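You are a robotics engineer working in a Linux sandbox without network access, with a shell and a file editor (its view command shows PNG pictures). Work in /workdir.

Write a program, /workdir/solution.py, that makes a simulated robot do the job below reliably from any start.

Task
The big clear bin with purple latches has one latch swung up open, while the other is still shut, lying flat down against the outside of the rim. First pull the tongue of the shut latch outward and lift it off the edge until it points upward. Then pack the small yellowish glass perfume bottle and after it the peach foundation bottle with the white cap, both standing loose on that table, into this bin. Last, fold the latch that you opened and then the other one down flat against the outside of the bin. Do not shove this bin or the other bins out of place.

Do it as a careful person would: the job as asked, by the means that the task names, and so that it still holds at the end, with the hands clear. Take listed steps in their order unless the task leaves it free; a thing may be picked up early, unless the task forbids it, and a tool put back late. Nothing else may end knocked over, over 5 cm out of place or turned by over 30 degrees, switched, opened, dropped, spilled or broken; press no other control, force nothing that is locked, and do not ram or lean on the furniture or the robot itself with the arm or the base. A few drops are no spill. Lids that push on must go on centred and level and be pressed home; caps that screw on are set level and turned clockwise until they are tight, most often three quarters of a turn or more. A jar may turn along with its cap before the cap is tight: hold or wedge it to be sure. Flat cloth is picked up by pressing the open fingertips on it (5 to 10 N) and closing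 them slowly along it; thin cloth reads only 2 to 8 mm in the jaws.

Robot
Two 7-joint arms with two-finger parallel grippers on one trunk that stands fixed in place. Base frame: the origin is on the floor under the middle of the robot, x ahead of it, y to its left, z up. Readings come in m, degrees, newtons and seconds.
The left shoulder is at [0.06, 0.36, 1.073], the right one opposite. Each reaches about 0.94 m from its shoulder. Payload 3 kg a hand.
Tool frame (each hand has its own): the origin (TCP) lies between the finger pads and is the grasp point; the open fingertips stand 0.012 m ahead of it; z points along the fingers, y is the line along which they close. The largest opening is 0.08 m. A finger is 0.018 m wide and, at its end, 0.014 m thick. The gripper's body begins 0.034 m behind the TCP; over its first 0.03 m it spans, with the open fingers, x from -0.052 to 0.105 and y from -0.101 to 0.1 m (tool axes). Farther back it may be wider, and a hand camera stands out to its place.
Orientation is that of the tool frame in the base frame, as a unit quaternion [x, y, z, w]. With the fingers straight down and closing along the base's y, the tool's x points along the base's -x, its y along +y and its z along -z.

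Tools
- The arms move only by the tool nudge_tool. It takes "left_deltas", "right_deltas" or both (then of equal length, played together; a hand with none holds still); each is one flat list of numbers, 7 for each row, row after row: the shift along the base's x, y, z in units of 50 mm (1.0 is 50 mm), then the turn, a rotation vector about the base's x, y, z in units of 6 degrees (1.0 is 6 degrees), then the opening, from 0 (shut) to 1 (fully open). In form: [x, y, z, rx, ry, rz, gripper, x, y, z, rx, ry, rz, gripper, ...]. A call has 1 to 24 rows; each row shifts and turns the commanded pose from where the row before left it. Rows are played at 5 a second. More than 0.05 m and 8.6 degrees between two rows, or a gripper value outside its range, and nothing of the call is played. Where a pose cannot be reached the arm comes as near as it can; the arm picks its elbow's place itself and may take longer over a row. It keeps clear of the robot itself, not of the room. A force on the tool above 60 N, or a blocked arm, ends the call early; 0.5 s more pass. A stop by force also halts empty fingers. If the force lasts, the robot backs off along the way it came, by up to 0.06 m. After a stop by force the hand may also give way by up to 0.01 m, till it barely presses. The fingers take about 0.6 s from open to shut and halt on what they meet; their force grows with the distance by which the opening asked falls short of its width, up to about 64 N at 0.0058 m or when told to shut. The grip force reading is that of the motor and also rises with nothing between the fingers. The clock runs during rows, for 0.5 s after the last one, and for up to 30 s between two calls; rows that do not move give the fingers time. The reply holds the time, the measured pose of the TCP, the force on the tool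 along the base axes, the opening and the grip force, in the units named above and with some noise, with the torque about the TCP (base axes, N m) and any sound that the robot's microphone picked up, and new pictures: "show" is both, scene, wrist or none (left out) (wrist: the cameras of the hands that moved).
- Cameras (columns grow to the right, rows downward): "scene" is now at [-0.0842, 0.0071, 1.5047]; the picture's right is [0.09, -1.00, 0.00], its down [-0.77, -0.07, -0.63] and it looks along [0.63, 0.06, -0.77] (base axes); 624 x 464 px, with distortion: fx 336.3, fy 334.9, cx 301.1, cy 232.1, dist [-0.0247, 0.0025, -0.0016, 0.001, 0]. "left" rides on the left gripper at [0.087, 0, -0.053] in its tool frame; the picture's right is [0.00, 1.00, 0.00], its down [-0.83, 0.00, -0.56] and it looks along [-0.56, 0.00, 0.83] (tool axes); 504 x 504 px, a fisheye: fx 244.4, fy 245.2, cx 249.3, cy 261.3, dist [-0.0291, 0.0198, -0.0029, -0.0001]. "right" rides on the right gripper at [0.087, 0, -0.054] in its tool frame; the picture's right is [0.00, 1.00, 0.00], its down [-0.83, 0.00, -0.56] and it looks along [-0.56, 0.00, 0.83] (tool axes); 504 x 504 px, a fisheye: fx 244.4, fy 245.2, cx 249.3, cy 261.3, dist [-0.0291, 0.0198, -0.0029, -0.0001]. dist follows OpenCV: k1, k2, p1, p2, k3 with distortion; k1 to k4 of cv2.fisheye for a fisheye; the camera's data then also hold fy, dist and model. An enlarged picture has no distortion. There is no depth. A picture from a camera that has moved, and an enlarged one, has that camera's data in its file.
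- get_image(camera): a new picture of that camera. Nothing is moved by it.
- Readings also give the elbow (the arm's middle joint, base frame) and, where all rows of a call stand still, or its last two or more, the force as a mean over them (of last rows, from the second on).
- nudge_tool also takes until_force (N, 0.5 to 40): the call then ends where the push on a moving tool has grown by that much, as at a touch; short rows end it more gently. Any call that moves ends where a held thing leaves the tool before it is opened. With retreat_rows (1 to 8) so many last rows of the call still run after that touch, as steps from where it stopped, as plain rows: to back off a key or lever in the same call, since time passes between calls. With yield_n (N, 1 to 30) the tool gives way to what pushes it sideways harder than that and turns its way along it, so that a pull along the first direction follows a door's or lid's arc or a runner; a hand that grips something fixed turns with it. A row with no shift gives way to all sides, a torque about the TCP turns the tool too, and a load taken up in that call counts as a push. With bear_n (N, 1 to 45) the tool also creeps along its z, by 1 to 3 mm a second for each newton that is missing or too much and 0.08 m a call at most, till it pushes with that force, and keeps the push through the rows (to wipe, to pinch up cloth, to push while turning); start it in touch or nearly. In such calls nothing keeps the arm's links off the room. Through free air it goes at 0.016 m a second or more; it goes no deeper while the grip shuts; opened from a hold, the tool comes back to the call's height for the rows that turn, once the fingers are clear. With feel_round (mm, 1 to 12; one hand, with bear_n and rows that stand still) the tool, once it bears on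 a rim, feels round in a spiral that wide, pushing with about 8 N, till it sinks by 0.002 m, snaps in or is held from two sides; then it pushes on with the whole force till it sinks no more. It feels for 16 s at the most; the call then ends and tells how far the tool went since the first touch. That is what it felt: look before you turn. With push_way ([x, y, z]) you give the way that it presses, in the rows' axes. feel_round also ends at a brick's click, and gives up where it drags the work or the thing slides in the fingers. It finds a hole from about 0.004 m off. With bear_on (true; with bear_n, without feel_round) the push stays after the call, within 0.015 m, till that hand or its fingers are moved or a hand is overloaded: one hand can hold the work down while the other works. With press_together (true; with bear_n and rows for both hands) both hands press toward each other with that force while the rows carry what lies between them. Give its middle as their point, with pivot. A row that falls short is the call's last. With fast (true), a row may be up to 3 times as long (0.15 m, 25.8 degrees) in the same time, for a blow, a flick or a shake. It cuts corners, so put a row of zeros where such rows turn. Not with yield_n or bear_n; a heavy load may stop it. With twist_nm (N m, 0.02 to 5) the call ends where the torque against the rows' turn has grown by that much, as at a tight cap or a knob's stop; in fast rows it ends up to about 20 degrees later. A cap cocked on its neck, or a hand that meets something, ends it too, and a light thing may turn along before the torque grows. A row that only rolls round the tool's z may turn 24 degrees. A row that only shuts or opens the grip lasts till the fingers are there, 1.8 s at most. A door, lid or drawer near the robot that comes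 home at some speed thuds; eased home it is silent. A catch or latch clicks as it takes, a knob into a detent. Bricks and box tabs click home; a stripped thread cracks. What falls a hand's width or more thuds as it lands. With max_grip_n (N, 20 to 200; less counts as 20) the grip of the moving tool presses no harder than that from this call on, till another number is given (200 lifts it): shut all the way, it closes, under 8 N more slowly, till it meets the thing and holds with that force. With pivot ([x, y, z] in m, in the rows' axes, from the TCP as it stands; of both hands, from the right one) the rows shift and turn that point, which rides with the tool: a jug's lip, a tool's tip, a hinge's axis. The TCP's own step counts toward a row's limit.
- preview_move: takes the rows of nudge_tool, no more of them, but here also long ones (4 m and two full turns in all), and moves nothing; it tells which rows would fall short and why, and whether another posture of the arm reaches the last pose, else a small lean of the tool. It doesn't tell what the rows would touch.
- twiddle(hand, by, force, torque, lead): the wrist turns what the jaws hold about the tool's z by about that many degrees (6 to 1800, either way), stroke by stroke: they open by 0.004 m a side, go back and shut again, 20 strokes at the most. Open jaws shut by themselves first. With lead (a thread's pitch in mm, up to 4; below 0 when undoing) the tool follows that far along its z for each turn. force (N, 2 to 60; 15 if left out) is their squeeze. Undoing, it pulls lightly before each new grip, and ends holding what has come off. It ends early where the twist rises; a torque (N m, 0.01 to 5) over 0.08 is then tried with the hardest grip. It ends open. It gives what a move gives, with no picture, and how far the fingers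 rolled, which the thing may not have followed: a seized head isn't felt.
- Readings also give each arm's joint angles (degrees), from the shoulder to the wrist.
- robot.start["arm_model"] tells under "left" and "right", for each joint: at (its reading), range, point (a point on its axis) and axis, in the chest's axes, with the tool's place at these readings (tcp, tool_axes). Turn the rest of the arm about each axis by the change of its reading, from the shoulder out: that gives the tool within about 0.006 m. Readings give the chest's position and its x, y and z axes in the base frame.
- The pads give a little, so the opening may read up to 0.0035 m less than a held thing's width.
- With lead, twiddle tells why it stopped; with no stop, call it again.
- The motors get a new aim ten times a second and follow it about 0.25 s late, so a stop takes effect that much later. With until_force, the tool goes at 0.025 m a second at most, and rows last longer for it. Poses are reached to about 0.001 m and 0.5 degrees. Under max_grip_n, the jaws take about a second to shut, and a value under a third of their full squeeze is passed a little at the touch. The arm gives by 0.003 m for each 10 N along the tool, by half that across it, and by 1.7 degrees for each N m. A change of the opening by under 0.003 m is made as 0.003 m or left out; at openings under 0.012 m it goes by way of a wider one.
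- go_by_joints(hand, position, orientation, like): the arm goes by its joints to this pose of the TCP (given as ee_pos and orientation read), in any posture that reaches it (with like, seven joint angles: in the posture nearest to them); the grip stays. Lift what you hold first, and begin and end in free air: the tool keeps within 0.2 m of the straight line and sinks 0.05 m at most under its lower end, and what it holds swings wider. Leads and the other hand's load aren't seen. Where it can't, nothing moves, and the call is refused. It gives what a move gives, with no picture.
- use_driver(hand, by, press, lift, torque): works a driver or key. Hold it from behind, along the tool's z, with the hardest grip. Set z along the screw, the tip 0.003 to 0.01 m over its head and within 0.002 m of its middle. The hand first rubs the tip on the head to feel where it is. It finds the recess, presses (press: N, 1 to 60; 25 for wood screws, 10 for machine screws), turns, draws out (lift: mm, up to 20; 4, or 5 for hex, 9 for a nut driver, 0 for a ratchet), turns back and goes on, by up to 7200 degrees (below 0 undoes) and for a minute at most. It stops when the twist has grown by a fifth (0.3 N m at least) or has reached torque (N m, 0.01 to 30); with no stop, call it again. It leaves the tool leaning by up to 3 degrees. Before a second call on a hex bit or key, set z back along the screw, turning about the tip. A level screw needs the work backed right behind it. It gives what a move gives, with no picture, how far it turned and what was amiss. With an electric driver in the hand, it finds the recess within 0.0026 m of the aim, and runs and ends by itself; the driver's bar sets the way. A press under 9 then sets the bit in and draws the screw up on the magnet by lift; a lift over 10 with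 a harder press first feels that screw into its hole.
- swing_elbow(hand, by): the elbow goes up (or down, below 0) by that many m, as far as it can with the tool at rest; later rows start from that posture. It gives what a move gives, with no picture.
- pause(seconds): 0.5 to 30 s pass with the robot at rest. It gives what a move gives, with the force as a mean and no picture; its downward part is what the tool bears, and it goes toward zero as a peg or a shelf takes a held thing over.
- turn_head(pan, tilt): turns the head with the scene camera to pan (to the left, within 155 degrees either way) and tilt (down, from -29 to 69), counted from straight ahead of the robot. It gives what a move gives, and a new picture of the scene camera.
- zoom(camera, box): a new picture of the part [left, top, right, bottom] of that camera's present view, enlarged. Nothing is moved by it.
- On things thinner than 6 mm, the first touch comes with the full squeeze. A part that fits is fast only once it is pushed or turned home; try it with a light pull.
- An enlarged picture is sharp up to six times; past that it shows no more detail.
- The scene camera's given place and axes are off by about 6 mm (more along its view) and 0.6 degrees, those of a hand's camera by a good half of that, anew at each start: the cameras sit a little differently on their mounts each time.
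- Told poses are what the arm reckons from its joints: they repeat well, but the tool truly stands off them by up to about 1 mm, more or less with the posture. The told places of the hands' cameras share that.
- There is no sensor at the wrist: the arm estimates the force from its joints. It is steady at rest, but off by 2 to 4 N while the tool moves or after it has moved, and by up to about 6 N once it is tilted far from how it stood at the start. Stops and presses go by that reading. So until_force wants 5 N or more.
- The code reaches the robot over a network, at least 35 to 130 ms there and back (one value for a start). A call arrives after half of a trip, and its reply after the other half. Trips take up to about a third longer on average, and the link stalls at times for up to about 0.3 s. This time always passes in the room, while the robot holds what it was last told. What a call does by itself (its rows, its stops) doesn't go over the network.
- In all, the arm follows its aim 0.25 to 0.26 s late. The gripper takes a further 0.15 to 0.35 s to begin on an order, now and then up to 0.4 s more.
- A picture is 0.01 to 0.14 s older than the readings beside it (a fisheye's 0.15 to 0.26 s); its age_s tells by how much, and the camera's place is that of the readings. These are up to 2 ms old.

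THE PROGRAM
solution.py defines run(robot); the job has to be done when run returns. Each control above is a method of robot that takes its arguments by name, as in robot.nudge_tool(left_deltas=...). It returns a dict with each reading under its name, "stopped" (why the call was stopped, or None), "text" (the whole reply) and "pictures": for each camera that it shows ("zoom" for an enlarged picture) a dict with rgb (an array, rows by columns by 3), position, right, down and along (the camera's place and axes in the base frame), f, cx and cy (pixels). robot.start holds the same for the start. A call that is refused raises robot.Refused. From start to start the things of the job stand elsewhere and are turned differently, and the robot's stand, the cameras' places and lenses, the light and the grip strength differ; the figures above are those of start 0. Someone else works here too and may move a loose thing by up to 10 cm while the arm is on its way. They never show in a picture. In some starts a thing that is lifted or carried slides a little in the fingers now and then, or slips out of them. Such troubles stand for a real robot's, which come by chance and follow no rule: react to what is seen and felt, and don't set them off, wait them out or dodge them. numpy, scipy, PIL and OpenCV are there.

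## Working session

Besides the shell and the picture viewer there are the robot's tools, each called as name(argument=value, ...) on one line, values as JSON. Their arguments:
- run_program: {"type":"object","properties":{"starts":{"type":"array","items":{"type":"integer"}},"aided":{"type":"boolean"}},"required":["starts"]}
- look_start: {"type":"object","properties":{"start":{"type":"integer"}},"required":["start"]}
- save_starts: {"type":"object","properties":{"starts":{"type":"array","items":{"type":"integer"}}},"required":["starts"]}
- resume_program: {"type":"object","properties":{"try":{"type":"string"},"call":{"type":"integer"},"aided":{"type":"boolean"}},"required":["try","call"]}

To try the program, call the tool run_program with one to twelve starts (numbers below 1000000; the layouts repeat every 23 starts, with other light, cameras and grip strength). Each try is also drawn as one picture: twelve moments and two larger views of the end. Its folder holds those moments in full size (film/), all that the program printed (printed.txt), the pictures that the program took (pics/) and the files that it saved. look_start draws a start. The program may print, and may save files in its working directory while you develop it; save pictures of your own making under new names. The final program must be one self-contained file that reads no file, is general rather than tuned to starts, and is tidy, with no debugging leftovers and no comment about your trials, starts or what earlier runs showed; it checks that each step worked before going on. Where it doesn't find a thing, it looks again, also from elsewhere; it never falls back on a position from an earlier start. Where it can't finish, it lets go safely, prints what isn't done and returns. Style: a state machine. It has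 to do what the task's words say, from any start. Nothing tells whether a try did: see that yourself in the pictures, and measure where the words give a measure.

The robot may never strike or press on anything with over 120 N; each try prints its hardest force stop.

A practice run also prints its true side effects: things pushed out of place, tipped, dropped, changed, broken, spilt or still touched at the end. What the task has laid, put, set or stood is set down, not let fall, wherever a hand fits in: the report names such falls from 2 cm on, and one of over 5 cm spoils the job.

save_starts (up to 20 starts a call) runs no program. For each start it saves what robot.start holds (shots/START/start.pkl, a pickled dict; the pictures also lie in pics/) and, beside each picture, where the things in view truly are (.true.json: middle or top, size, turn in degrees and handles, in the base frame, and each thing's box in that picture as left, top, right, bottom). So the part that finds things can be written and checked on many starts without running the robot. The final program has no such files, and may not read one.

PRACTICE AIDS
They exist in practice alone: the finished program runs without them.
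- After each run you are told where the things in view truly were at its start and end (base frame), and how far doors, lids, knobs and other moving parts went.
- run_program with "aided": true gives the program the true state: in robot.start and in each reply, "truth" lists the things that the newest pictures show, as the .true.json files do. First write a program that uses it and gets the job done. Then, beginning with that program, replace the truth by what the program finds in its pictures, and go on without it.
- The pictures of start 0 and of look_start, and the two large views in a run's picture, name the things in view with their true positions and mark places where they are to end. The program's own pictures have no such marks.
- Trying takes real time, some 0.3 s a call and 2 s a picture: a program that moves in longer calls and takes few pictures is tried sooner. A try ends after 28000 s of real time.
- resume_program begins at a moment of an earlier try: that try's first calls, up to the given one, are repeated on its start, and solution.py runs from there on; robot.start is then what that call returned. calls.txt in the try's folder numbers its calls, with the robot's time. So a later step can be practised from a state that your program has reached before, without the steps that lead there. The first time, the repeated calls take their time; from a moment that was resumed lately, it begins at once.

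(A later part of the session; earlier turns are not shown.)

View /workdir/runs/052_start500068/film.png

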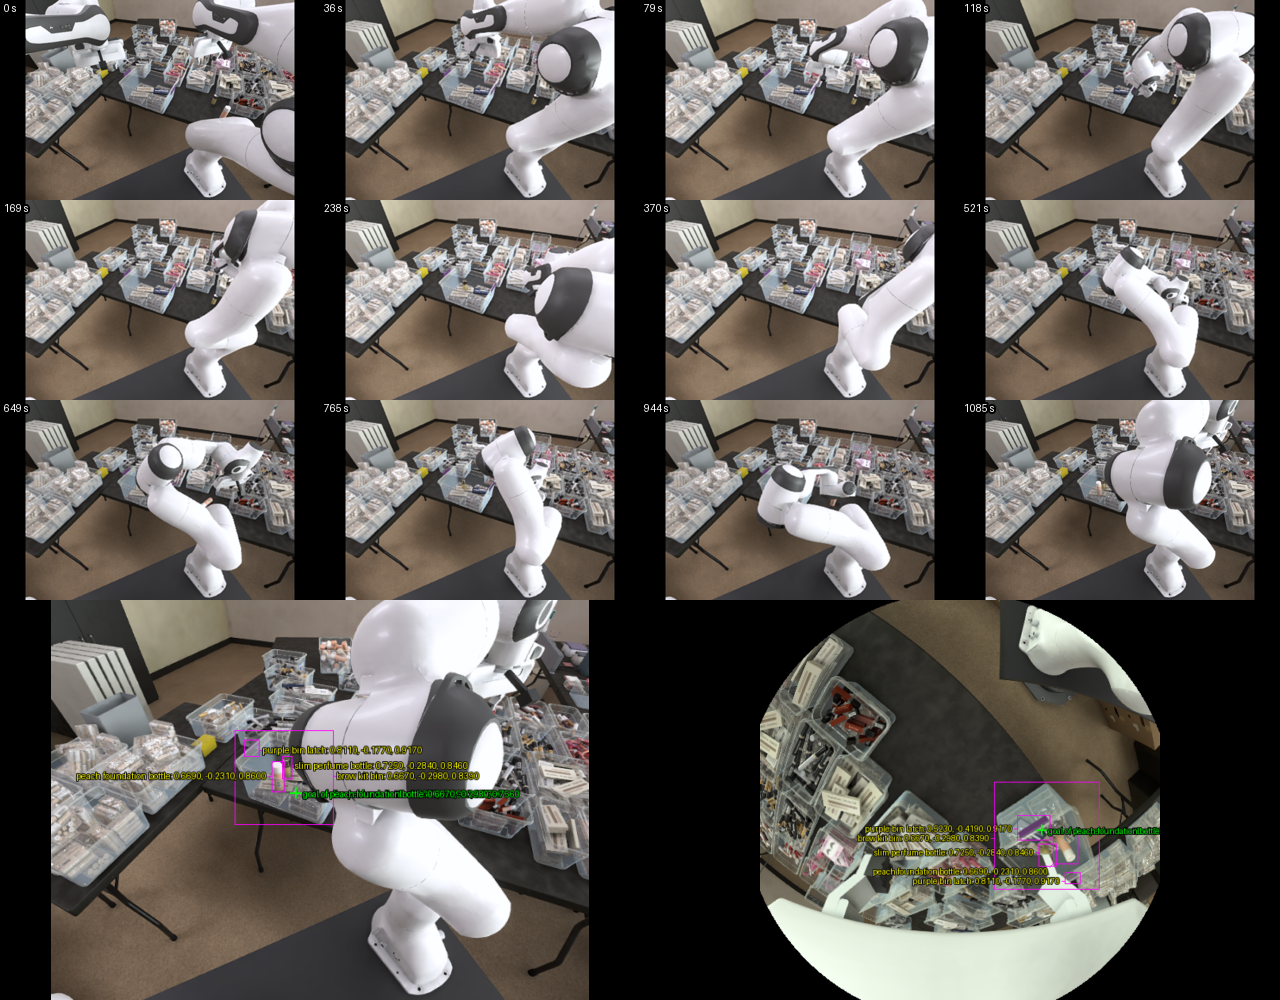

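```bash
cd /workdir && wc -l src/*.py && cat src/a_base.py src/g_arm.py
```

```text
  102 src/a_base.py
   90 src/b_picture.py
  167 src/c_latch.py
  252 src/d_table.py
   69 src/e_bin.py
  144 src/g_arm.py
  237 src/h_plan.py
  599 src/j_job.py
 1660 total
"""Open the bin's shut latch, pack two bottles into the bin, fold both latches down."""
from collections import Counter
from dataclasses import dataclass, replace
from enum import Enum, auto
from itertools import islice, product

import cv2
import numpy as np
from scipy.optimize import least_squares
from scipy.spatial.distance import cdist
from scipy.spatial.transform import Rotation

UP = np.array([0.0, 0.0, 1.0])
MM = 0.001

# The bin and its latches.
HINGE_SPAN = 0.376       # from one hinge to the other
HINGE_HEIGHT = 0.177     # over the table
RIM_HEIGHT = 0.180
RIM_WIDTH = 0.014        # from the hinge to the rim's inner edge
RIM_OVERHANG = 0.035     # over the foot of the wall, at most
BIN_HALF = np.array([0.1285, 0.185])
LATCH_HALF_WIDTH = 0.045
TONGUE_LENGTH = 0.0223
TONGUE_RADIUS = 0.00185
BARREL_RADIUS = 0.00285
CARTON_HALF = np.array([0.0675, 0.026])
CLUTTER_HEIGHT = 0.13    # of the other bins with what is in them
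CLUTTER_FLARE = 0.04     # how far their rims may stand out over what looks like bare table

# The hand.
MAX_OPENING = 0.08
BOTTLE_OPENING = 0.06    # around a bottle
SNUG_OPENING = 0.048     # around the top of its cap, where room is short
FINGERTIP = 0.012        # ahead of the TCP


class Trouble(Exception):
    """A step did not work out."""


# ---------------------------------------------------------------- geometry

def unit(v):
    v = np.asarray(v, float)
    return v / np.linalg.norm(v, axis=-1, keepdims=True)


def turn(axis, degrees):
    return Rotation.from_rotvec(unit(axis) * degrees, degrees=True).as_matrix()


def level(v):
    return np.asarray(v, float) * [1, 1, 0]


def heading(degrees):
    angle = np.radians(degrees)
    return np.stack([np.cos(angle), np.sin(angle), 0 * angle], -1)


def bearing(v):
    return float(np.degrees(np.arctan2(v[1], v[0])))


def hand_down(ahead, lean=0.0):
    """Tool axes with the fingers down and the camera looking toward `ahead`; `lean` points them that way."""
    x = -unit(level(ahead))
    y = np.cross(-UP, x)
    return turn(y, -lean) @ np.column_stack([x, y, -UP])


def swung(pose, about, axis, degrees):
    """The pose, turned about an axis through a point."""
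    spin = turn(axis, degrees)
    return about + spin @ (pose[0] - about), spin @ pose[1]


def raised(pose, height):
    """The pose, moved up to a height if it is under it."""
    place, axes = pose
    return place + max(height - place[2], 0) * UP, axes


def shifted(pose, by):
    return pose[0] + by, pose[1]


def lifted(pose, by):
    return shifted(pose, by * UP)


def spin_between(first, last):
    """The rotation vector, in degrees, from one pose to another."""
    return Rotation.from_matrix(last[1] @ first[1].T).as_rotvec(degrees=True)


def poses_between(first, last, count):
    spin = spin_between(first, last)
    return [(first[0] + share * (last[0] - first[0]),
             Rotation.from_rotvec(share * spin, degrees=True).as_matrix() @ first[1])
            for share in np.linspace(0, 1, count)]


# ---------------------------------------------------------------- moving an arm

class Arm:
    """One arm. A pose is a pair: the TCP's place and the tool's axes as the columns of a matrix."""

    ROWS_PER_CALL = 24
    REACH_MARGIN = 0.018

    def __init__(self, robot, side):
        self.robot, self.side = robot, side
        self.mount = None
        self.read(robot.start)
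        self.aim = self.pose
        self.opening = min(self.width, MAX_OPENING)
        self.camera = (robot.start['pictures'][side]['position'] - self.pose[0]) @ self.pose[1]

        model = robot.start['arm_model'][side]
        joints, finger_axis = np.array(model['point']), np.array(model['tool_axes'][2])
        self.shoulder = robot.start['chest position'] + joints[0] @ np.array(robot.start['chest axes'])
        self.length = np.linalg.norm(joints[3] - joints[0]) + np.linalg.norm(joints[5] - joints[3])
        wrist_to_tcp = np.array(model['tcp']) - joints[5]
        self.wrist_back = wrist_to_tcp @ finger_axis
        self.wrist_aside = np.linalg.norm(np.cross(wrist_to_tcp, finger_axis))
        self.rest = self.shoulder + [0.24, 0.26 * np.sign(self.shoulder[1]), 0.15], hand_down([1, 0, 0])

    def read(self, reply):
        self.reply = reply
        self.pose = (np.array(reply[f'{self.side}_ee_pos'], float),
                     Rotation.from_quat(reply[f'{self.side}_orientation']).as_matrix())
        self.width = reply[f'{self.side}_width']

    def toward(self, point, swing=0.0):
        """The level direction from the shoulder to a point, turned by some degrees."""
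        return heading(bearing(point - self.shoulder) + swing)

    def spare_reach(self, pose):
        """How far the arm is from being stretched at a pose."""
        place, axes = pose
        flange = (place - self.wrist_back * axes[:, 2] - self.shoulder) @ axes
        return self.length - np.hypot(flange[2], np.hypot(*flange[:2]) - self.wrist_aside)

    def reaches(self, *poses):
        return all(self.spare_reach(pose) >= self.REACH_MARGIN for pose in poses)

    def leaned(self, pose, about, most=40):
        """The pose, swung about a point toward the shoulder as far as it takes to reach it."""
        axis = np.cross(pose[1][:, 2], about - self.shoulder)
        poses = [swung(pose, about, axis, degrees) for degrees in range(0, most + 1, 5)]
        return next((pose for pose in poses if self.spare_reach(pose) > 0.025), poses[-1])

    def drawn_in(self, pose):
        """The pose, shifted toward the shoulder as far as it takes to reach it."""
        place, axes = pose
        for _ in range(4):
            place = place - max(self.REACH_MARGIN + 0.001 - self.spare_reach((place, axes)), 0) * self.toward(place)
        return place, axes

    def view_of(self, target, distance, slope, swing):
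        """A pose whose camera sees a target along a line `slope` degrees off the vertical."""
        ahead = self.toward(target, swing)
        axes = hand_down(ahead, max(slope - 28, 0))
        eye = target + distance * (np.cos(np.radians(slope)) * UP - np.sin(np.radians(slope)) * ahead)
        return self.drawn_in((eye - axes @ self.camera, axes))

    def swing_of(self, pose):
        """How far a pose turns the hand from looking away from the shoulder, within what the wrist allows."""
        place, axes = pose
        return (bearing(-axes[:, 0]) - bearing(place - self.shoulder) + 115) % 360 - 115

    def route(self, pose, height, start=None):
        """Poses that lead up to a height, across, and down to a pose, without winding up the wrist."""
        ends = raised(start or self.aim, height), raised(pose, height)
        first, last = (self.drawn_in(self.leaned(end, end[0], 20)) for end in ends)
        swings = self.swing_of(first), self.swing_of(last)
        if np.ptp(swings) < 100:
            return [first, last, pose]
        midway = (first[0] + last[0]) / 2
        return [first, self.drawn_in((midway, hand_down(self.toward(midway, np.mean(swings))))), last, pose]

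    def rows(self, poses, step, swing):
        rows = []
        for before, after in zip([self.aim, *poses], poses):
            shift, spin = after[0] - before[0], spin_between(before, after)
            count = int(np.ceil(max(np.linalg.norm(shift) / step, np.linalg.norm(spin) / swing, 1e-6)))
            rows += [[*shift / count / 0.05, *spin / count / 6, self.opening / MAX_OPENING]] * count
        return rows

    def deltas(self, rows):
        return {f'{self.side}_deltas': [float(value) for row in rows for value in row]}

    def can_follow(self, poses):
        if not self.reaches(*poses):
            return False
        try:
            reply = self.robot.preview_move(**self.deltas(self.rows(poses, 0.25, 60)))
        except self.robot.Refused:
            return False
        return 'fall short' not in reply['text']

    def follow(self, poses, step=0.04, swing=8.0, settle=0, **options):
        """Go through the poses. False if the move was stopped or fell short."""
        rows = self.rows(poses, step, swing) + [[0] * 6 + [self.opening / MAX_OPENING]] * settle
        for first in range(0, len(rows), self.ROWS_PER_CALL):
            self.read(self.robot.nudge_tool(**self.deltas(rows[first:first + self.ROWS_PER_CALL]), **options))
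            if self.reply['stopped'] or 'out of reach' in self.reply['text']:
                self.aim = self.pose
                return False
        self.aim = poses[-1]
        return True

    def go(self, *poses, **options):
        """Go through poses where nothing should stop the hand."""
        if not self.follow(poses, **options):
            raise self.stoppage()

    def stoppage(self):
        return Trouble(f'the {self.side} hand did not get through: {self.reply["stopped"] or "out of reach"}')

    def arrive(self, *poses, **options):
        """Go through poses in free air, and count further moves from where the hand is measured to be."""
        self.go(*poses, settle=2, **options)
        self.aim = self.pose

    def jaws(self, opening, **options):
        self.opening = float(np.clip(opening, 0, MAX_OPENING))
        self.follow([self.aim], settle=2, **options)

    def look(self):
        data = self.robot.get_image(camera=self.side)['pictures'][self.side]
        return Picture(data) if self.mount is None else Picture(data, self.mount)


def shift_together(robot, shifts):
    """Shift both hands at once, slowly."""
    deltas = {}
    for arm, shift in shifts.items():
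        step = np.linalg.norm(shift) / (Arm.ROWS_PER_CALL - 0.5)
        deltas.update(arm.deltas(arm.rows([shifted(arm.aim, shift)], step, 1)))
    reply = robot.nudge_tool(**deltas)
    for arm in shifts:
        arm.read(reply)
        arm.aim = arm.pose
```

```bash
cd /workdir && cat src/h_plan.py
```

```text
# ---------------------------------------------------------------- planning the bottles' moves

SWINGS = sorted(range(-105, 151, 15), key=abs)
APPROACH = 0.05          # the hand comes down onto a bottle, and with one, from so far over it
SLIDE = 0.035            # how far a bottle may slide down in the fingers
STROKE = 0.07            # how far a lying bottle is raked at a time
RAKE_POSTURES = (40, 0.039), (20, 0.022)     # the hand's lean, and the TCP's height over the table


@dataclass(frozen=True)
class Grip:
    """How a bottle sits in a hand, as it is when the bottle rests on something."""
    arm: Arm
    kind: Kind
    along: float         # from the bottle's base to the TCP
    lean: float
    points: int          # where the cap points: 0 up, 1 the way the camera looks, -1 back

    @property
    def opening(self):
        return SNUG_OPENING if self.along == self.kind.grips[1] else BOTTLE_OPENING

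    def pose(self, spot, way):
        height = self.kind.radius + 0.002 if self.points else self.along
        return spot + height * UP, hand_down(way, self.lean)

    def bottle(self, spot, way):
        if not self.points:
            return Bottle(self.kind, spot, UP)
        return Bottle(self.kind, spot + self.kind.radius * UP - self.along * self.points * way, self.points * way)

    def spine(self, pose):
        """Points along the bottle's axis when the hand is at a pose."""
        spot, way = np.zeros(3), heading(0)
        (place, axes), bottle = self.pose(spot, way), self.bottle(spot, way)
        heights = np.linspace(self.kind.radius, self.kind.height - self.kind.radius, 5)
        return pose[0] + (bottle.base + np.outer(heights, bottle.axis) - place) @ axes @ pose[1].T


@dataclass
class Move:
    """Take a bottle with the hand at one pose and set it down at another."""
    grip: Grip
    grasp: tuple
    target: tuple
    result: Bottle


@dataclass
class Stroke:
    """Rake a lying bottle: the shut fingertips go down behind it and are drawn back."""
    arm: Arm
    start: tuple
    back: np.ndarray

    @property
    def entry(self):
        """Where the hand comes down, clear of the rim that the bottle may lie under."""
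        return shifted(self.start, RIM_OVERHANG * self.back + 0.03 * UP)


def cheapest_first(options):
    """The things from pairs of cost and thing, in the order of their costs."""
    return [thing for _, thing in sorted(options, key=lambda option: option[0])]


class Planner:
    """Works out how a loose bottle gets into the bin, one move at a time.

    A bottle goes in upright. So a lying one is stood up on the table first, after raking it into the open
    and turning it if need be; and one that the packing hand cannot take is first set where it can.
    """

    def __init__(self, arms, big_bin, table, bin_spots, others, blocked):
        self.arms, self.bin, self.table, self.blocked = arms, big_bin, table, blocked
        self.others = np.vstack([np.empty((0, 3)), *map(bottle_obstacles, others)])
        self.bin_spots = [spot for spot in bin_spots if self.gap_to_others(spot[None])[0] > 0.028]
        self.known = np.vstack([big_bin.obstacles(), self.others])
        guessed = table.obstacles()
        self.guessed = guessed[~big_bin.covers(guessed, 0.03)]
        self.table_room = table.room()
        self.stowings, self.waysides = {}, {}

    def gap_to_others(self, spots):
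        return cdist(spots[:, :2], self.others[:, :2]).min(1, initial=1.0)

    def all_grasps(self, arm, bottle):
        """Grips, each with the pose that takes it and how awkward that is. The jaws straighten a twist."""
        kind = bottle.kind
        if bottle.standing:
            for along, twist, lean, swing in product(kind.grips, (0, -12, 12), (0, 12, 24, 40), SWINGS):
                grip, way = Grip(arm, kind, along, lean, 0), arm.toward(bottle.base, swing)
                pose = grip.pose(bottle.base, way)
                awkward = 600 * (along - kind.grips[0]) + 0.6 * abs(twist) + 0.4 * lean + 0.03 * abs(swing)
                yield grip, swung(pose, pose[0], way, twist), awkward
            return
        for twist, points, lean, along in product((0, -25, 25), (1, -1), (-45, -20, 0, 20),
                                                  (kind.grips[0], kind.height / 2, 0.025)):
            grip, way = Grip(arm, kind, along, lean, points), turn(UP, twist) @ (points * bottle.axis)
            spot = bottle.base + along * bottle.axis - kind.radius * UP
            under_palm = kind.height - along if lean * points < 0 else along
            if abs(lean) * under_palm > 1.2 or (lean == -45 and way @ arm.toward(spot) > 0.3):
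                continue
            pose = grip.pose(spot, way)
            if lean == -45 and points == 1:
                yield replace(grip, lean=45, points=0), pose, 0.3 * abs(twist)
            else:
                yield grip, pose, 40 + 0.3 * abs(twist) + 0.1 * abs(lean) + 100 * abs(along - kind.height / 2)

    def room(self, arm, pose):
        """The hand's gaps to what is known and to what is guessed; None if it cannot come down to the pose."""
        if not arm.reaches(pose, lifted(pose, APPROACH)):
            return None
        known = clearance(pose, self.known)
        return (known, clearance(pose, self.guessed)) if known > 0.005 else None

    def is_roomy(self, arm, pose):
        return min(self.room(arm, pose) or [0]) > 0.005

    def room_behind_fingers(self, pose):
        backs = np.array(list(product((-0.01, 0.01), (-0.045, 0.045), [-0.02])))
        return self.room_at(pose[0] + backs @ pose[1].T).min(initial=CLUTTER_FLARE)

    def was_blocked(self, pose):
        return any(np.linalg.norm(level(pose[0] - stop[0])) < 0.02 and pose[0][2] < stop[0][2] + 0.002
                   and np.linalg.norm(spin_between(stop, pose)) < 20 for stop in self.blocked)

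    def grasps(self, bottle):
        """Grips with their poses, the best first: those with room to spare, and those that may meet a bin."""
        clear, doubtful = [], []
        for arm in self.arms:
            for grip, pose, awkward in self.all_grasps(arm, bottle):
                gaps = self.room(arm, pose)
                if not gaps or self.was_blocked(pose):
                    continue
                merit = min(gaps[0], 0.015) + 2 * min(gaps[1], 0.01) + min(arm.spare_reach(pose), 0.1) / 20
                cost = awkward * MM - merit
                if gaps[1] > 0:
                    clear.append((cost, (grip, pose)))
                else:
                    doubtful.append(((grip.opening, cost - self.room_behind_fingers(pose)), (grip, pose)))
        return cheapest_first(clear), cheapest_first(doubtful)

    def set_downs(self, grip, spot):
        """Poses that rest the bottle on a spot, each with the bottle as it then is; the roomiest first."""
        options = []
        for swing in SWINGS:
            way = grip.arm.toward(spot, swing)
            pose = grip.pose(spot, way)
            gap = min(self.room(grip.arm, lifted(pose, 0.003)) or [0])
            if gap > 0.005:
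                options.append((0.03 * MM * abs(swing) - min(gap, 0.02), (pose, grip.bottle(spot, way))))
        return cheapest_first(options)

    def into_bin(self, grip):
        if grip not in self.stowings:
            firm = not grip.points and grip.along == grip.kind.grips[0] and grip.lean < 30
            options = (self.set_downs(grip, spot) for spot in self.bin_spots if firm)
            self.stowings[grip] = next(filter(None, options), [])[:3]
        return self.stowings[grip]

    def room_at(self, spots):
        """How far the bare table extends around each of the spots."""
        return np.min([self.table.at(self.table_room, spots), self.gap_to_others(spots), self.bin.gap(spots)], axis=0)

    def free_spots(self):
        spots = self.table.cells[::2, ::2].reshape(-1, 3)
        return spots[self.room_at(spots) > 0.055]

    def comfort(self, spots, arms):
        """How well each of the spots suits one of the arms, for room and for reach."""
        spare = [max(arm.spare_reach((spot + 0.15 * UP, hand_down(arm.toward(spot)))) for arm in arms)
                 for spot in spots]
        return np.minimum(self.room_at(spots), 0.14) + 2 * np.minimum(spare, 0.035)

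    def is_further(self, bottle):
        """Whether a standing bottle can go straight into the bin, or a lying one be stood up."""
        return any((self.into_bin(grip) if bottle.standing else not grip.points) and self.is_roomy(arm, pose)
                   and arm.spare_reach(lifted(pose, APPROACH)) > arm.REACH_MARGIN + 0.005
                   for arm in self.arms for grip, pose, awkward in self.all_grasps(arm, bottle)
                   if awkward < (13 if bottle.standing else 1))

    def onto_table(self, grip):
        """Set-downs on the table that bring the bottle further."""
        if grip not in self.waysides:
            spots = self.free_spots()
            packer = min(self.arms, key=lambda arm: np.linalg.norm(self.bin.centre - arm.shoulder))
            spots = spots[np.argsort(-self.comfort(spots, [grip.arm if grip.points else packer]))]
            options = (option for spot in spots[:60] for option in self.set_downs(grip, spot)[:15 if grip.points else 1]
                       if self.is_further(option[1]))
            self.waysides[grip] = list(islice(options, 3))
        return self.waysides[grip]

    def moves(self, bottle, pack=True):
        """Moves that bring a bottle further, the best first. Without `pack` it stays on the table."""
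        clear, doubtful = self.grasps(bottle)
        destinations = [self.into_bin, self.onto_table] if pack else [self.onto_table]
        choices = [(grasp, destination) for destination in destinations for grasp in clear]
        if bottle.standing or not self.strokes(bottle):
            choices += product(doubtful, destinations)
        for (grip, pose), destination in choices:
            for target, result in destination(grip):
                yield Move(grip, pose, target, result)

    def strokes(self, bottle):
        """Strokes that bring a lying bottle toward more room and reach, the best first."""
        foot = bottle.middle - bottle.kind.radius * UP
        sides = np.outer((1, -1), np.cross(bottle.axis, UP))
        back = sides[np.argmax(self.comfort(foot + STROKE * sides, self.arms) + self.room_at(foot + STROKE * sides))]
        options = []
        for arm, behind, along, veer, (lean, height) in product(
                self.arms, (0.033, 0.018, 0.003), (0, -0.035, 0.035), (0, -25, 25, -50, 50), RAKE_POSTURES):
            start = foot + along * bottle.axis - behind * back + height * UP, hand_down(turn(UP, veer) @ -back, lean)
            stroke = Stroke(arm, start, back)
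            gaps = arm.reaches(start) and self.room(arm, stroke.entry)
            if gaps and not self.was_blocked(stroke.entry):
                merit = behind + 2 * min(gaps[1], 0.005) - 0.2 * abs(along) - 0.1 * MM * abs(veer) - 0.1 * height
                options.append((-merit, stroke))
        return cheapest_first(options)

    def carry(self, grip, start, target):
        """Poses that carry a held bottle to just over its target, no higher than need be."""
        points = np.vstack([self.known, self.guessed])

        def is_clear(pose):
            spine = np.vstack([grip.spine(pose), grip.spine(lifted(pose, -SLIDE))])
            return (spine[:, 2].min() > self.bin.centre[2] + grip.kind.radius and clearance(pose, points) > 0.008
                    and cdist(spine, points).min() > grip.kind.radius + 0.008)

        above = lifted(target, APPROACH)
        for height in self.bin.centre[2] + np.arange(0.1, 0.35, 0.02):
            way = grip.arm.route(above, height, start)
            if all(is_clear(pose) for ends in zip(way, way[1:-1]) for pose in poses_between(*ends, 20)):
                break
        return way
```

```bash
cd /workdir && sed -n 1,330p src/j_job.py
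```

```text
# ---------------------------------------------------------------- the job

class State(Enum):
    FIND_BIN = auto()
    PULL_TONGUE = auto()
    LIFT_TONGUE = auto()
    FIND_CARTONS = auto()
    SURVEY_TABLE = auto()
    PICK = auto()
    RAKE = auto()
    SET_ASIDE = auto()
    STOW = auto()
    CHECK_PACKED = auto()
    FOLD_LATCH = auto()
    PRESS_HOME = auto()
    DONE = auto()
    GIVEN_UP = auto()


AFTER_TROUBLE = {
    State.FIND_BIN: State.FIND_BIN,
    State.PULL_TONGUE: State.FIND_BIN,
    State.LIFT_TONGUE: State.FIND_BIN,
    State.FIND_CARTONS: State.FIND_BIN,
    State.SURVEY_TABLE: State.SURVEY_TABLE,
    State.PICK: State.SURVEY_TABLE,
    State.RAKE: State.SURVEY_TABLE,
    State.SET_ASIDE: State.SURVEY_TABLE,
    State.STOW: State.FIND_BIN,
    State.CHECK_PACKED: State.SURVEY_TABLE,
    State.FOLD_LATCH: State.FIND_BIN,
    State.PRESS_HOME: State.FIND_BIN,
}
MOST_TROUBLES = {State.PICK: 15, State.RAKE: 6, State.SET_ASIDE: 10, State.STOW: 10, State.FOLD_LATCH: 5}   # else 3
MOST_STATES = 160

# Views of a latch from well above: how far outside the bin, and how far short of the latch.
HIGH_VIEWS = (0.19, 0.1), (0.11, -0.03), (-0.08, 0.05)
# Close views of it: dip and swing.
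CALIBRATION_VIEWS = (90, 40), (85, 10), (60, -10), (55, 30), (30, 20), (30, -25)
QUICK_VIEWS = (90, 40), (75, 20), (65, -5)

# A latch's angles.
SHUT_ANGLE = 5.5         # under this it is in its catch
HANGING_ANGLE = 25       # under this it hangs before its catch
OPEN_ANGLE = 168

# Where the end of the outer finger's pad goes: mm outward and upward from the hinge.
# To hook the tongue, each with the hand's dip:
HOOK_IN = (14, -41, 55), (-13, -41, 55), (-13, -38.5, 66)
# To lift it, each under the angle that it brings the tongue to:
SWEEP_UP = {-90: (-12.5, -41), 15: (-12, -35), 30: (-2.5, -33), 57: (4, -27), 90: (8, -17), 120: (7, -8),
            144: (8, 8), 165: (5, 14), 180: (0, 17)}
SWEEP_DIP = 55
# To fold it:
SWEEP_DOWN = (-24, 10), (-2, 10), (6, 6), (12, 2), (14, -5), (12.5, -10), (11, -15), (10, -26)
FOLD_OPENING = 0.034
# To press it home, and to back the bin's other end meanwhile:
PRESS_FROM = 16, -23
BACK_FROM = 7, -11
PRESS_DIP = 70
PRESS_TRAVELS = 0.034, 0.041, 0.044    # of each hand, attempt by attempt; the arms give by most of it

# Heights of the empty hand over the table.
TRAVEL_HEIGHT = 0.30
HOVER_HEIGHT = 0.24

SURE = 0.33              # least score at which a bottle counts as seen


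class Job:
    def __init__(self, robot):
        self.robot = robot
        self.arms = [Arm(robot, side) for side in ('left', 'right')]
        self.lookout_height = min(arm.rest[0][2] for arm in self.arms) - 0.08
        self.bin = None
        self.table = None
        self.bin_spots = []
        self.loose = {}          # bottles by kind
        self.packed = {}
        self.unseen_in_bin = {}  # bottles that left the fingers over the bin and have not been seen since
        self.blocked = []        # poses at which a hand met something on its way to a bottle
        self.doubted = []        # places at which a glance did not find a bottle again
        self.move = None         # of the bottle in the hand
        self.opened = False
        self.folded = 0
        self.troubles = Counter()

    # ------------------------------------------------------------ the state machine

    def run(self):
        state = State.FIND_BIN
        for _ in range(MOST_STATES):
            if state in (State.DONE, State.GIVEN_UP):
                break
            try:
                state = getattr(self, state.name.lower())()
            except Exception as trouble:
                print(f'{state.name}: {trouble}')
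                self.troubles[state] += 1
                self.make_safe()
                state = AFTER_TROUBLE[state] if self.troubles[state] < MOST_TROUBLES.get(state, 3) else State.GIVEN_UP
        self.withdraw()
        print('Done.' if state is State.DONE else 'Not done: ' + '; '.join(self.left_to_do()) + '.')

    def left_to_do(self):
        return (([] if self.opened else ['open the shut latch'])
                + [f'pack the {kind.name}' for kind in self.to_pack()]
                + ['fold the latch that was shut', 'fold the other latch'][self.folded:])

    def to_pack(self):
        return [kind for kind in (PERFUME, FOUNDATION) if kind not in self.packed]

    def next_step(self):
        if not self.to_pack():
            return State.FOLD_LATCH if self.folded < 2 else State.DONE
        angle = self.bin.latch(0).angle
        if self.opened and angle > OPEN_ANGLE:
            return State.FIND_CARTONS
        return State.PULL_TONGUE if angle < SHUT_ANGLE else State.LIFT_TONGUE

    def make_safe(self):
        """Set a bottle that is still held down on the nearest free place of the table."""
        if self.move is None:
            return
        grip = self.move.grip
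        arm, planner = grip.arm, self.planner(grip.kind)
        spots = sorted(planner.free_spots(), key=lambda spot: np.linalg.norm(spot - arm.aim[0]))
        targets = (target for spot in spots for target, _ in planner.set_downs(grip, spot))
        try:
            self.set_down(next(targets, self.move.grasp))
        except (Trouble, self.robot.Refused) as trouble:
            print(f'setting the bottle down: {trouble}')
        if self.move:
            arm.follow([lifted(arm.aim, -0.35)], step=0.005, until_force=6)
            self.let_go()

    def withdraw(self):
        self.make_safe()
        for arm in self.arms:
            try:
                self.park(arm)
            except (Trouble, self.robot.Refused) as trouble:
                print(f'withdrawing: {trouble}')

    # ------------------------------------------------------------ getting about and looking

    def over_table(self, height):
        return self.bin.centre[2] + height

    def travel_height(self):
        return self.over_table(TRAVEL_HEIGHT) if self.bin else self.lookout_height

    def park(self, arm):
        if np.linalg.norm(arm.aim[0] - arm.rest[0]) > 0.05:
            arm.go(*arm.route(arm.rest, self.travel_height()))

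    def use(self, arm):
        """Get the other arm out of this one's way."""
        for other in self.arms:
            if other is not arm:
                self.park(other)
        return arm

    def best_arm(self, pose):
        return self.use(max(self.arms, key=lambda arm: arm.spare_reach(pose)))

    def pictures_from(self, arm, poses):
        """Pictures from those of the poses that the arm gets to."""
        pictures = []
        for pose in poses:
            way = [pose] if pictures else arm.route(pose, self.travel_height())
            if arm.can_follow(way):
                arm.go(way[0], step=0.03)
                arm.opening = MAX_OPENING
                arm.arrive(*way)
                pictures.append(arm.look())
        return pictures

    def look_at(self, arm, target, distance, slope, swings):
        pictures = self.pictures_from(arm, [arm.view_of(target, distance, slope, swing) for swing in swings])
        if len(pictures) < 2:
            raise Trouble(f'the {arm.side} hand gets no view of {np.round(target, 2)}')
        return [self.table.view(picture) for picture in pictures]

    def measure(self, arm, latch):
        """Look at a latch closely. A hand's first look also calibrates its camera."""
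        calibrate = arm.mount is None
        views = CALIBRATION_VIEWS if calibrate else QUICK_VIEWS
        pictures = self.pictures_from(arm, [arm.leaned(latch.view(*view), latch.hinge) for view in views])
        mount = np.zeros(6) if calibrate else arm.mount
        latch, arm.mount = measure_latch(pictures, latch, 0.008 if self.bin else 0.2, mount, calibrate)
        return latch

    def remeasure(self, arm, index):
        self.bin.latches[index] = self.measure(arm, self.bin.latch(index))
        return self.bin.latch(index)

    def planner(self, kind):
        others = [bottle for bottle in (*self.loose.values(), *self.packed.values()) if bottle.kind is not kind]
        return Planner(self.arms, self.bin, self.table, self.bin_spots, others, self.blocked)

    # ------------------------------------------------------------ finding things

    def expected_latches(self):
        """The two latches roughly: as last measured, or else where the first pictures show them."""
        if self.bin:
            return self.bin.latches
        return self.sight_latches([Picture(data) for data in self.robot.start['pictures'].values()])

    def search_latches(self):
        """The two latches roughly, from a sweep of each hand's camera."""
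        pictures = []
        for arm in self.arms:
            over = level(arm.shoulder) + self.lookout_height * UP
            poses = [(over + 0.5 * way, hand_down(way)) for way in heading([-35, 0, 35])]
            pictures += self.pictures_from(self.use(arm), poses)
        return self.sight_latches(pictures)

    def sight_latches(self, far_pictures):
        """Pictures from afar may leave the latches' height open. Settle it before a hand comes near them."""
        pictures = []
        for guess in reversed(find_latch_pair(far_pictures)):
            over = level(guess.hinge) + self.lookout_height * UP
            poses = [(over + out * guess.out - short * guess.ahead, guess.hand(90)) for out, short in HIGH_VIEWS]
            arm = self.best_arm(poses[0])
            pictures += self.pictures_from(arm, map(arm.drawn_in, poses))
        return find_latch_pair(pictures)

    def measure_bin(self, guesses):
        if not guesses:
            raise Trouble('no bin with two purple latches is in view')
        latches = []
        for guess in guesses:
            if self.bin:
                guess = replace(guess, hinge=level(guess.hinge) + self.over_table(HINGE_HEIGHT) * UP)
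            latches.append(self.measure(self.best_arm(guess.view(45, 0)), guess))
        latches = min(([first, second] for first in latches[0].readings() for second in latches[1].readings()),
                      key=lambda both: abs(both[0].hinge[2] - both[1].hinge[2]) > 0.008)
        apart = latches[1].hinge - latches[0].hinge
        if abs(np.linalg.norm(apart) - HINGE_SPAN) > 0.012 or abs(apart[2]) > 0.008:
            raise Trouble('the purple things are not the latches of the big bin')
        if self.bin:
            return Bin(sorted(latches, key=lambda latch: -latch.out @ self.bin.latches[0].out))
        return Bin(sorted(latches, key=lambda latch: latch.angle))

    def find_bin(self):
        try:
            self.bin = self.measure_bin(self.expected_latches())
        except Trouble as trouble:
            print(f'Searching for the bin, since {trouble}.')
            self.bin = self.measure_bin(self.search_latches())
        self.table = self.table or TableMap(self.bin.centre - 0.42 * self.bin.axes[:, 1])
        return self.next_step()

    def find_cartons(self):
        """Look for level places in the bin. Those seen before still count if a bottle now hides them."""
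        latch = self.bin.latch(0)
        over = self.bin.centre + (RIM_HEIGHT + 0.1) * UP
        arm = self.best_arm((over, hand_down(latch.ahead)))
        for shifts in ((-0.06, 0.06), (-0.1, 0, 0.1)):
            poses = [arm.drawn_in((over + shift * latch.out, hand_down(latch.ahead))) for shift in shifts]
            pictures = self.pictures_from(arm, poses)
            spots = find_cartons(pictures, self.bin.centre, self.bin.axes) if len(pictures) > 1 else []
            if len(spots) >= len(self.bin_spots):
                self.bin_spots = spots
            if len(self.bin_spots) > 2:
                break
        if not self.bin_spots:
            raise Trouble('no level place for the bottles is seen in the bin')
        return State.CHECK_PACKED if self.to_pack()[0] in self.unseen_in_bin else State.SURVEY_TABLE

    def survey_table(self):
        """Find the loose bottles and the bare table: beside the shut latch first, then all round the bin."""
        self.loose = {}
        latch = self.bin.latch(0)
        everywhere = grid(self.table.around, 0.9, 0.005).reshape(-1, 3)
        everywhere = everywhere[cdist(everywhere, [arm.shoulder for arm in self.arms]).min(1) < 1.0]
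        for out, ahead in ((0.27, 0), (0.1, -0.15), (0.5, -0.15), (0.75, 0), (-0.19, -0.3), (-0.55, 0)):
            target = latch.at(out, -HINGE_HEIGHT) + ahead * latch.ahead
            try:
                arm = self.best_arm((target + 0.2 * latch.out, hand_down(latch.ahead)))
                views = self.look_at(arm, target, 0.55, 36, (-30, 0, 30))
            except Trouble:
                continue
            for view in views:
                self.table.add(view)
            on_table = (self.table.at(self.table.room(), everywhere) > -0.08) & ~self.bin.covers(everywhere, -0.015)
            for kind in self.to_pack():
                if kind not in self.loose and on_table.any():
                    bottle, sure = find_bottle(views, kind, everywhere[on_table])
                    if sure > SURE:
                        self.loose[kind] = bottle
                        self.unseen_in_bin.pop(kind, None)
            if len(self.loose) == len(self.to_pack()):
                break
        kind = self.to_pack()[0]
        if kind in self.loose:
            return State.PICK
        if not self.is_in_bin(kind):
            if kind not in self.unseen_in_bin:
                raise Trouble(f'the {kind.name} is nowhere in view')
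            print(f'The {kind.name} left the fingers over the bin and is not on the table, but is not seen clearly.')
            self.packed[kind] = self.unseen_in_bin[kind]
        return self.next_step()

    def is_in_bin(self, kind):
        """Look into the bin for a bottle, and note it as packed if it is there."""
        near = np.mean([self.bin.centre, *self.bin_spots], axis=0)
        arm = self.best_arm((near, hand_down(self.bin.axes[:, 0])))
        places = grid(self.bin.centre, 0.23, 0.005).reshape(-1, 3)
        places = places[self.bin.covers(places, -0.02)]
        heights = self.bin_spots[0][2] - self.bin.centre[2], 0.005, 0.035, 0.075
        for distance, slope in ((0.3, 32), (0.33, 15)):
            views = self.look_at(arm, level(near) + self.over_table(0.08) * UP, distance, slope, (-35, 0, 35))
            bottle, sure = max((find_bottle(views, kind, places + height * UP, on_table=False) for height in heights),
                               key=lambda found: found[1])
            if sure > SURE:
                self.packed[kind] = bottle
                return True
        return False

    # ------------------------------------------------------------ the latches

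    def opening_arm(self):
        return self.best_arm(self.bin.latch(0).view(45, 0))

    def come_down_to(self, arm, pose):
```

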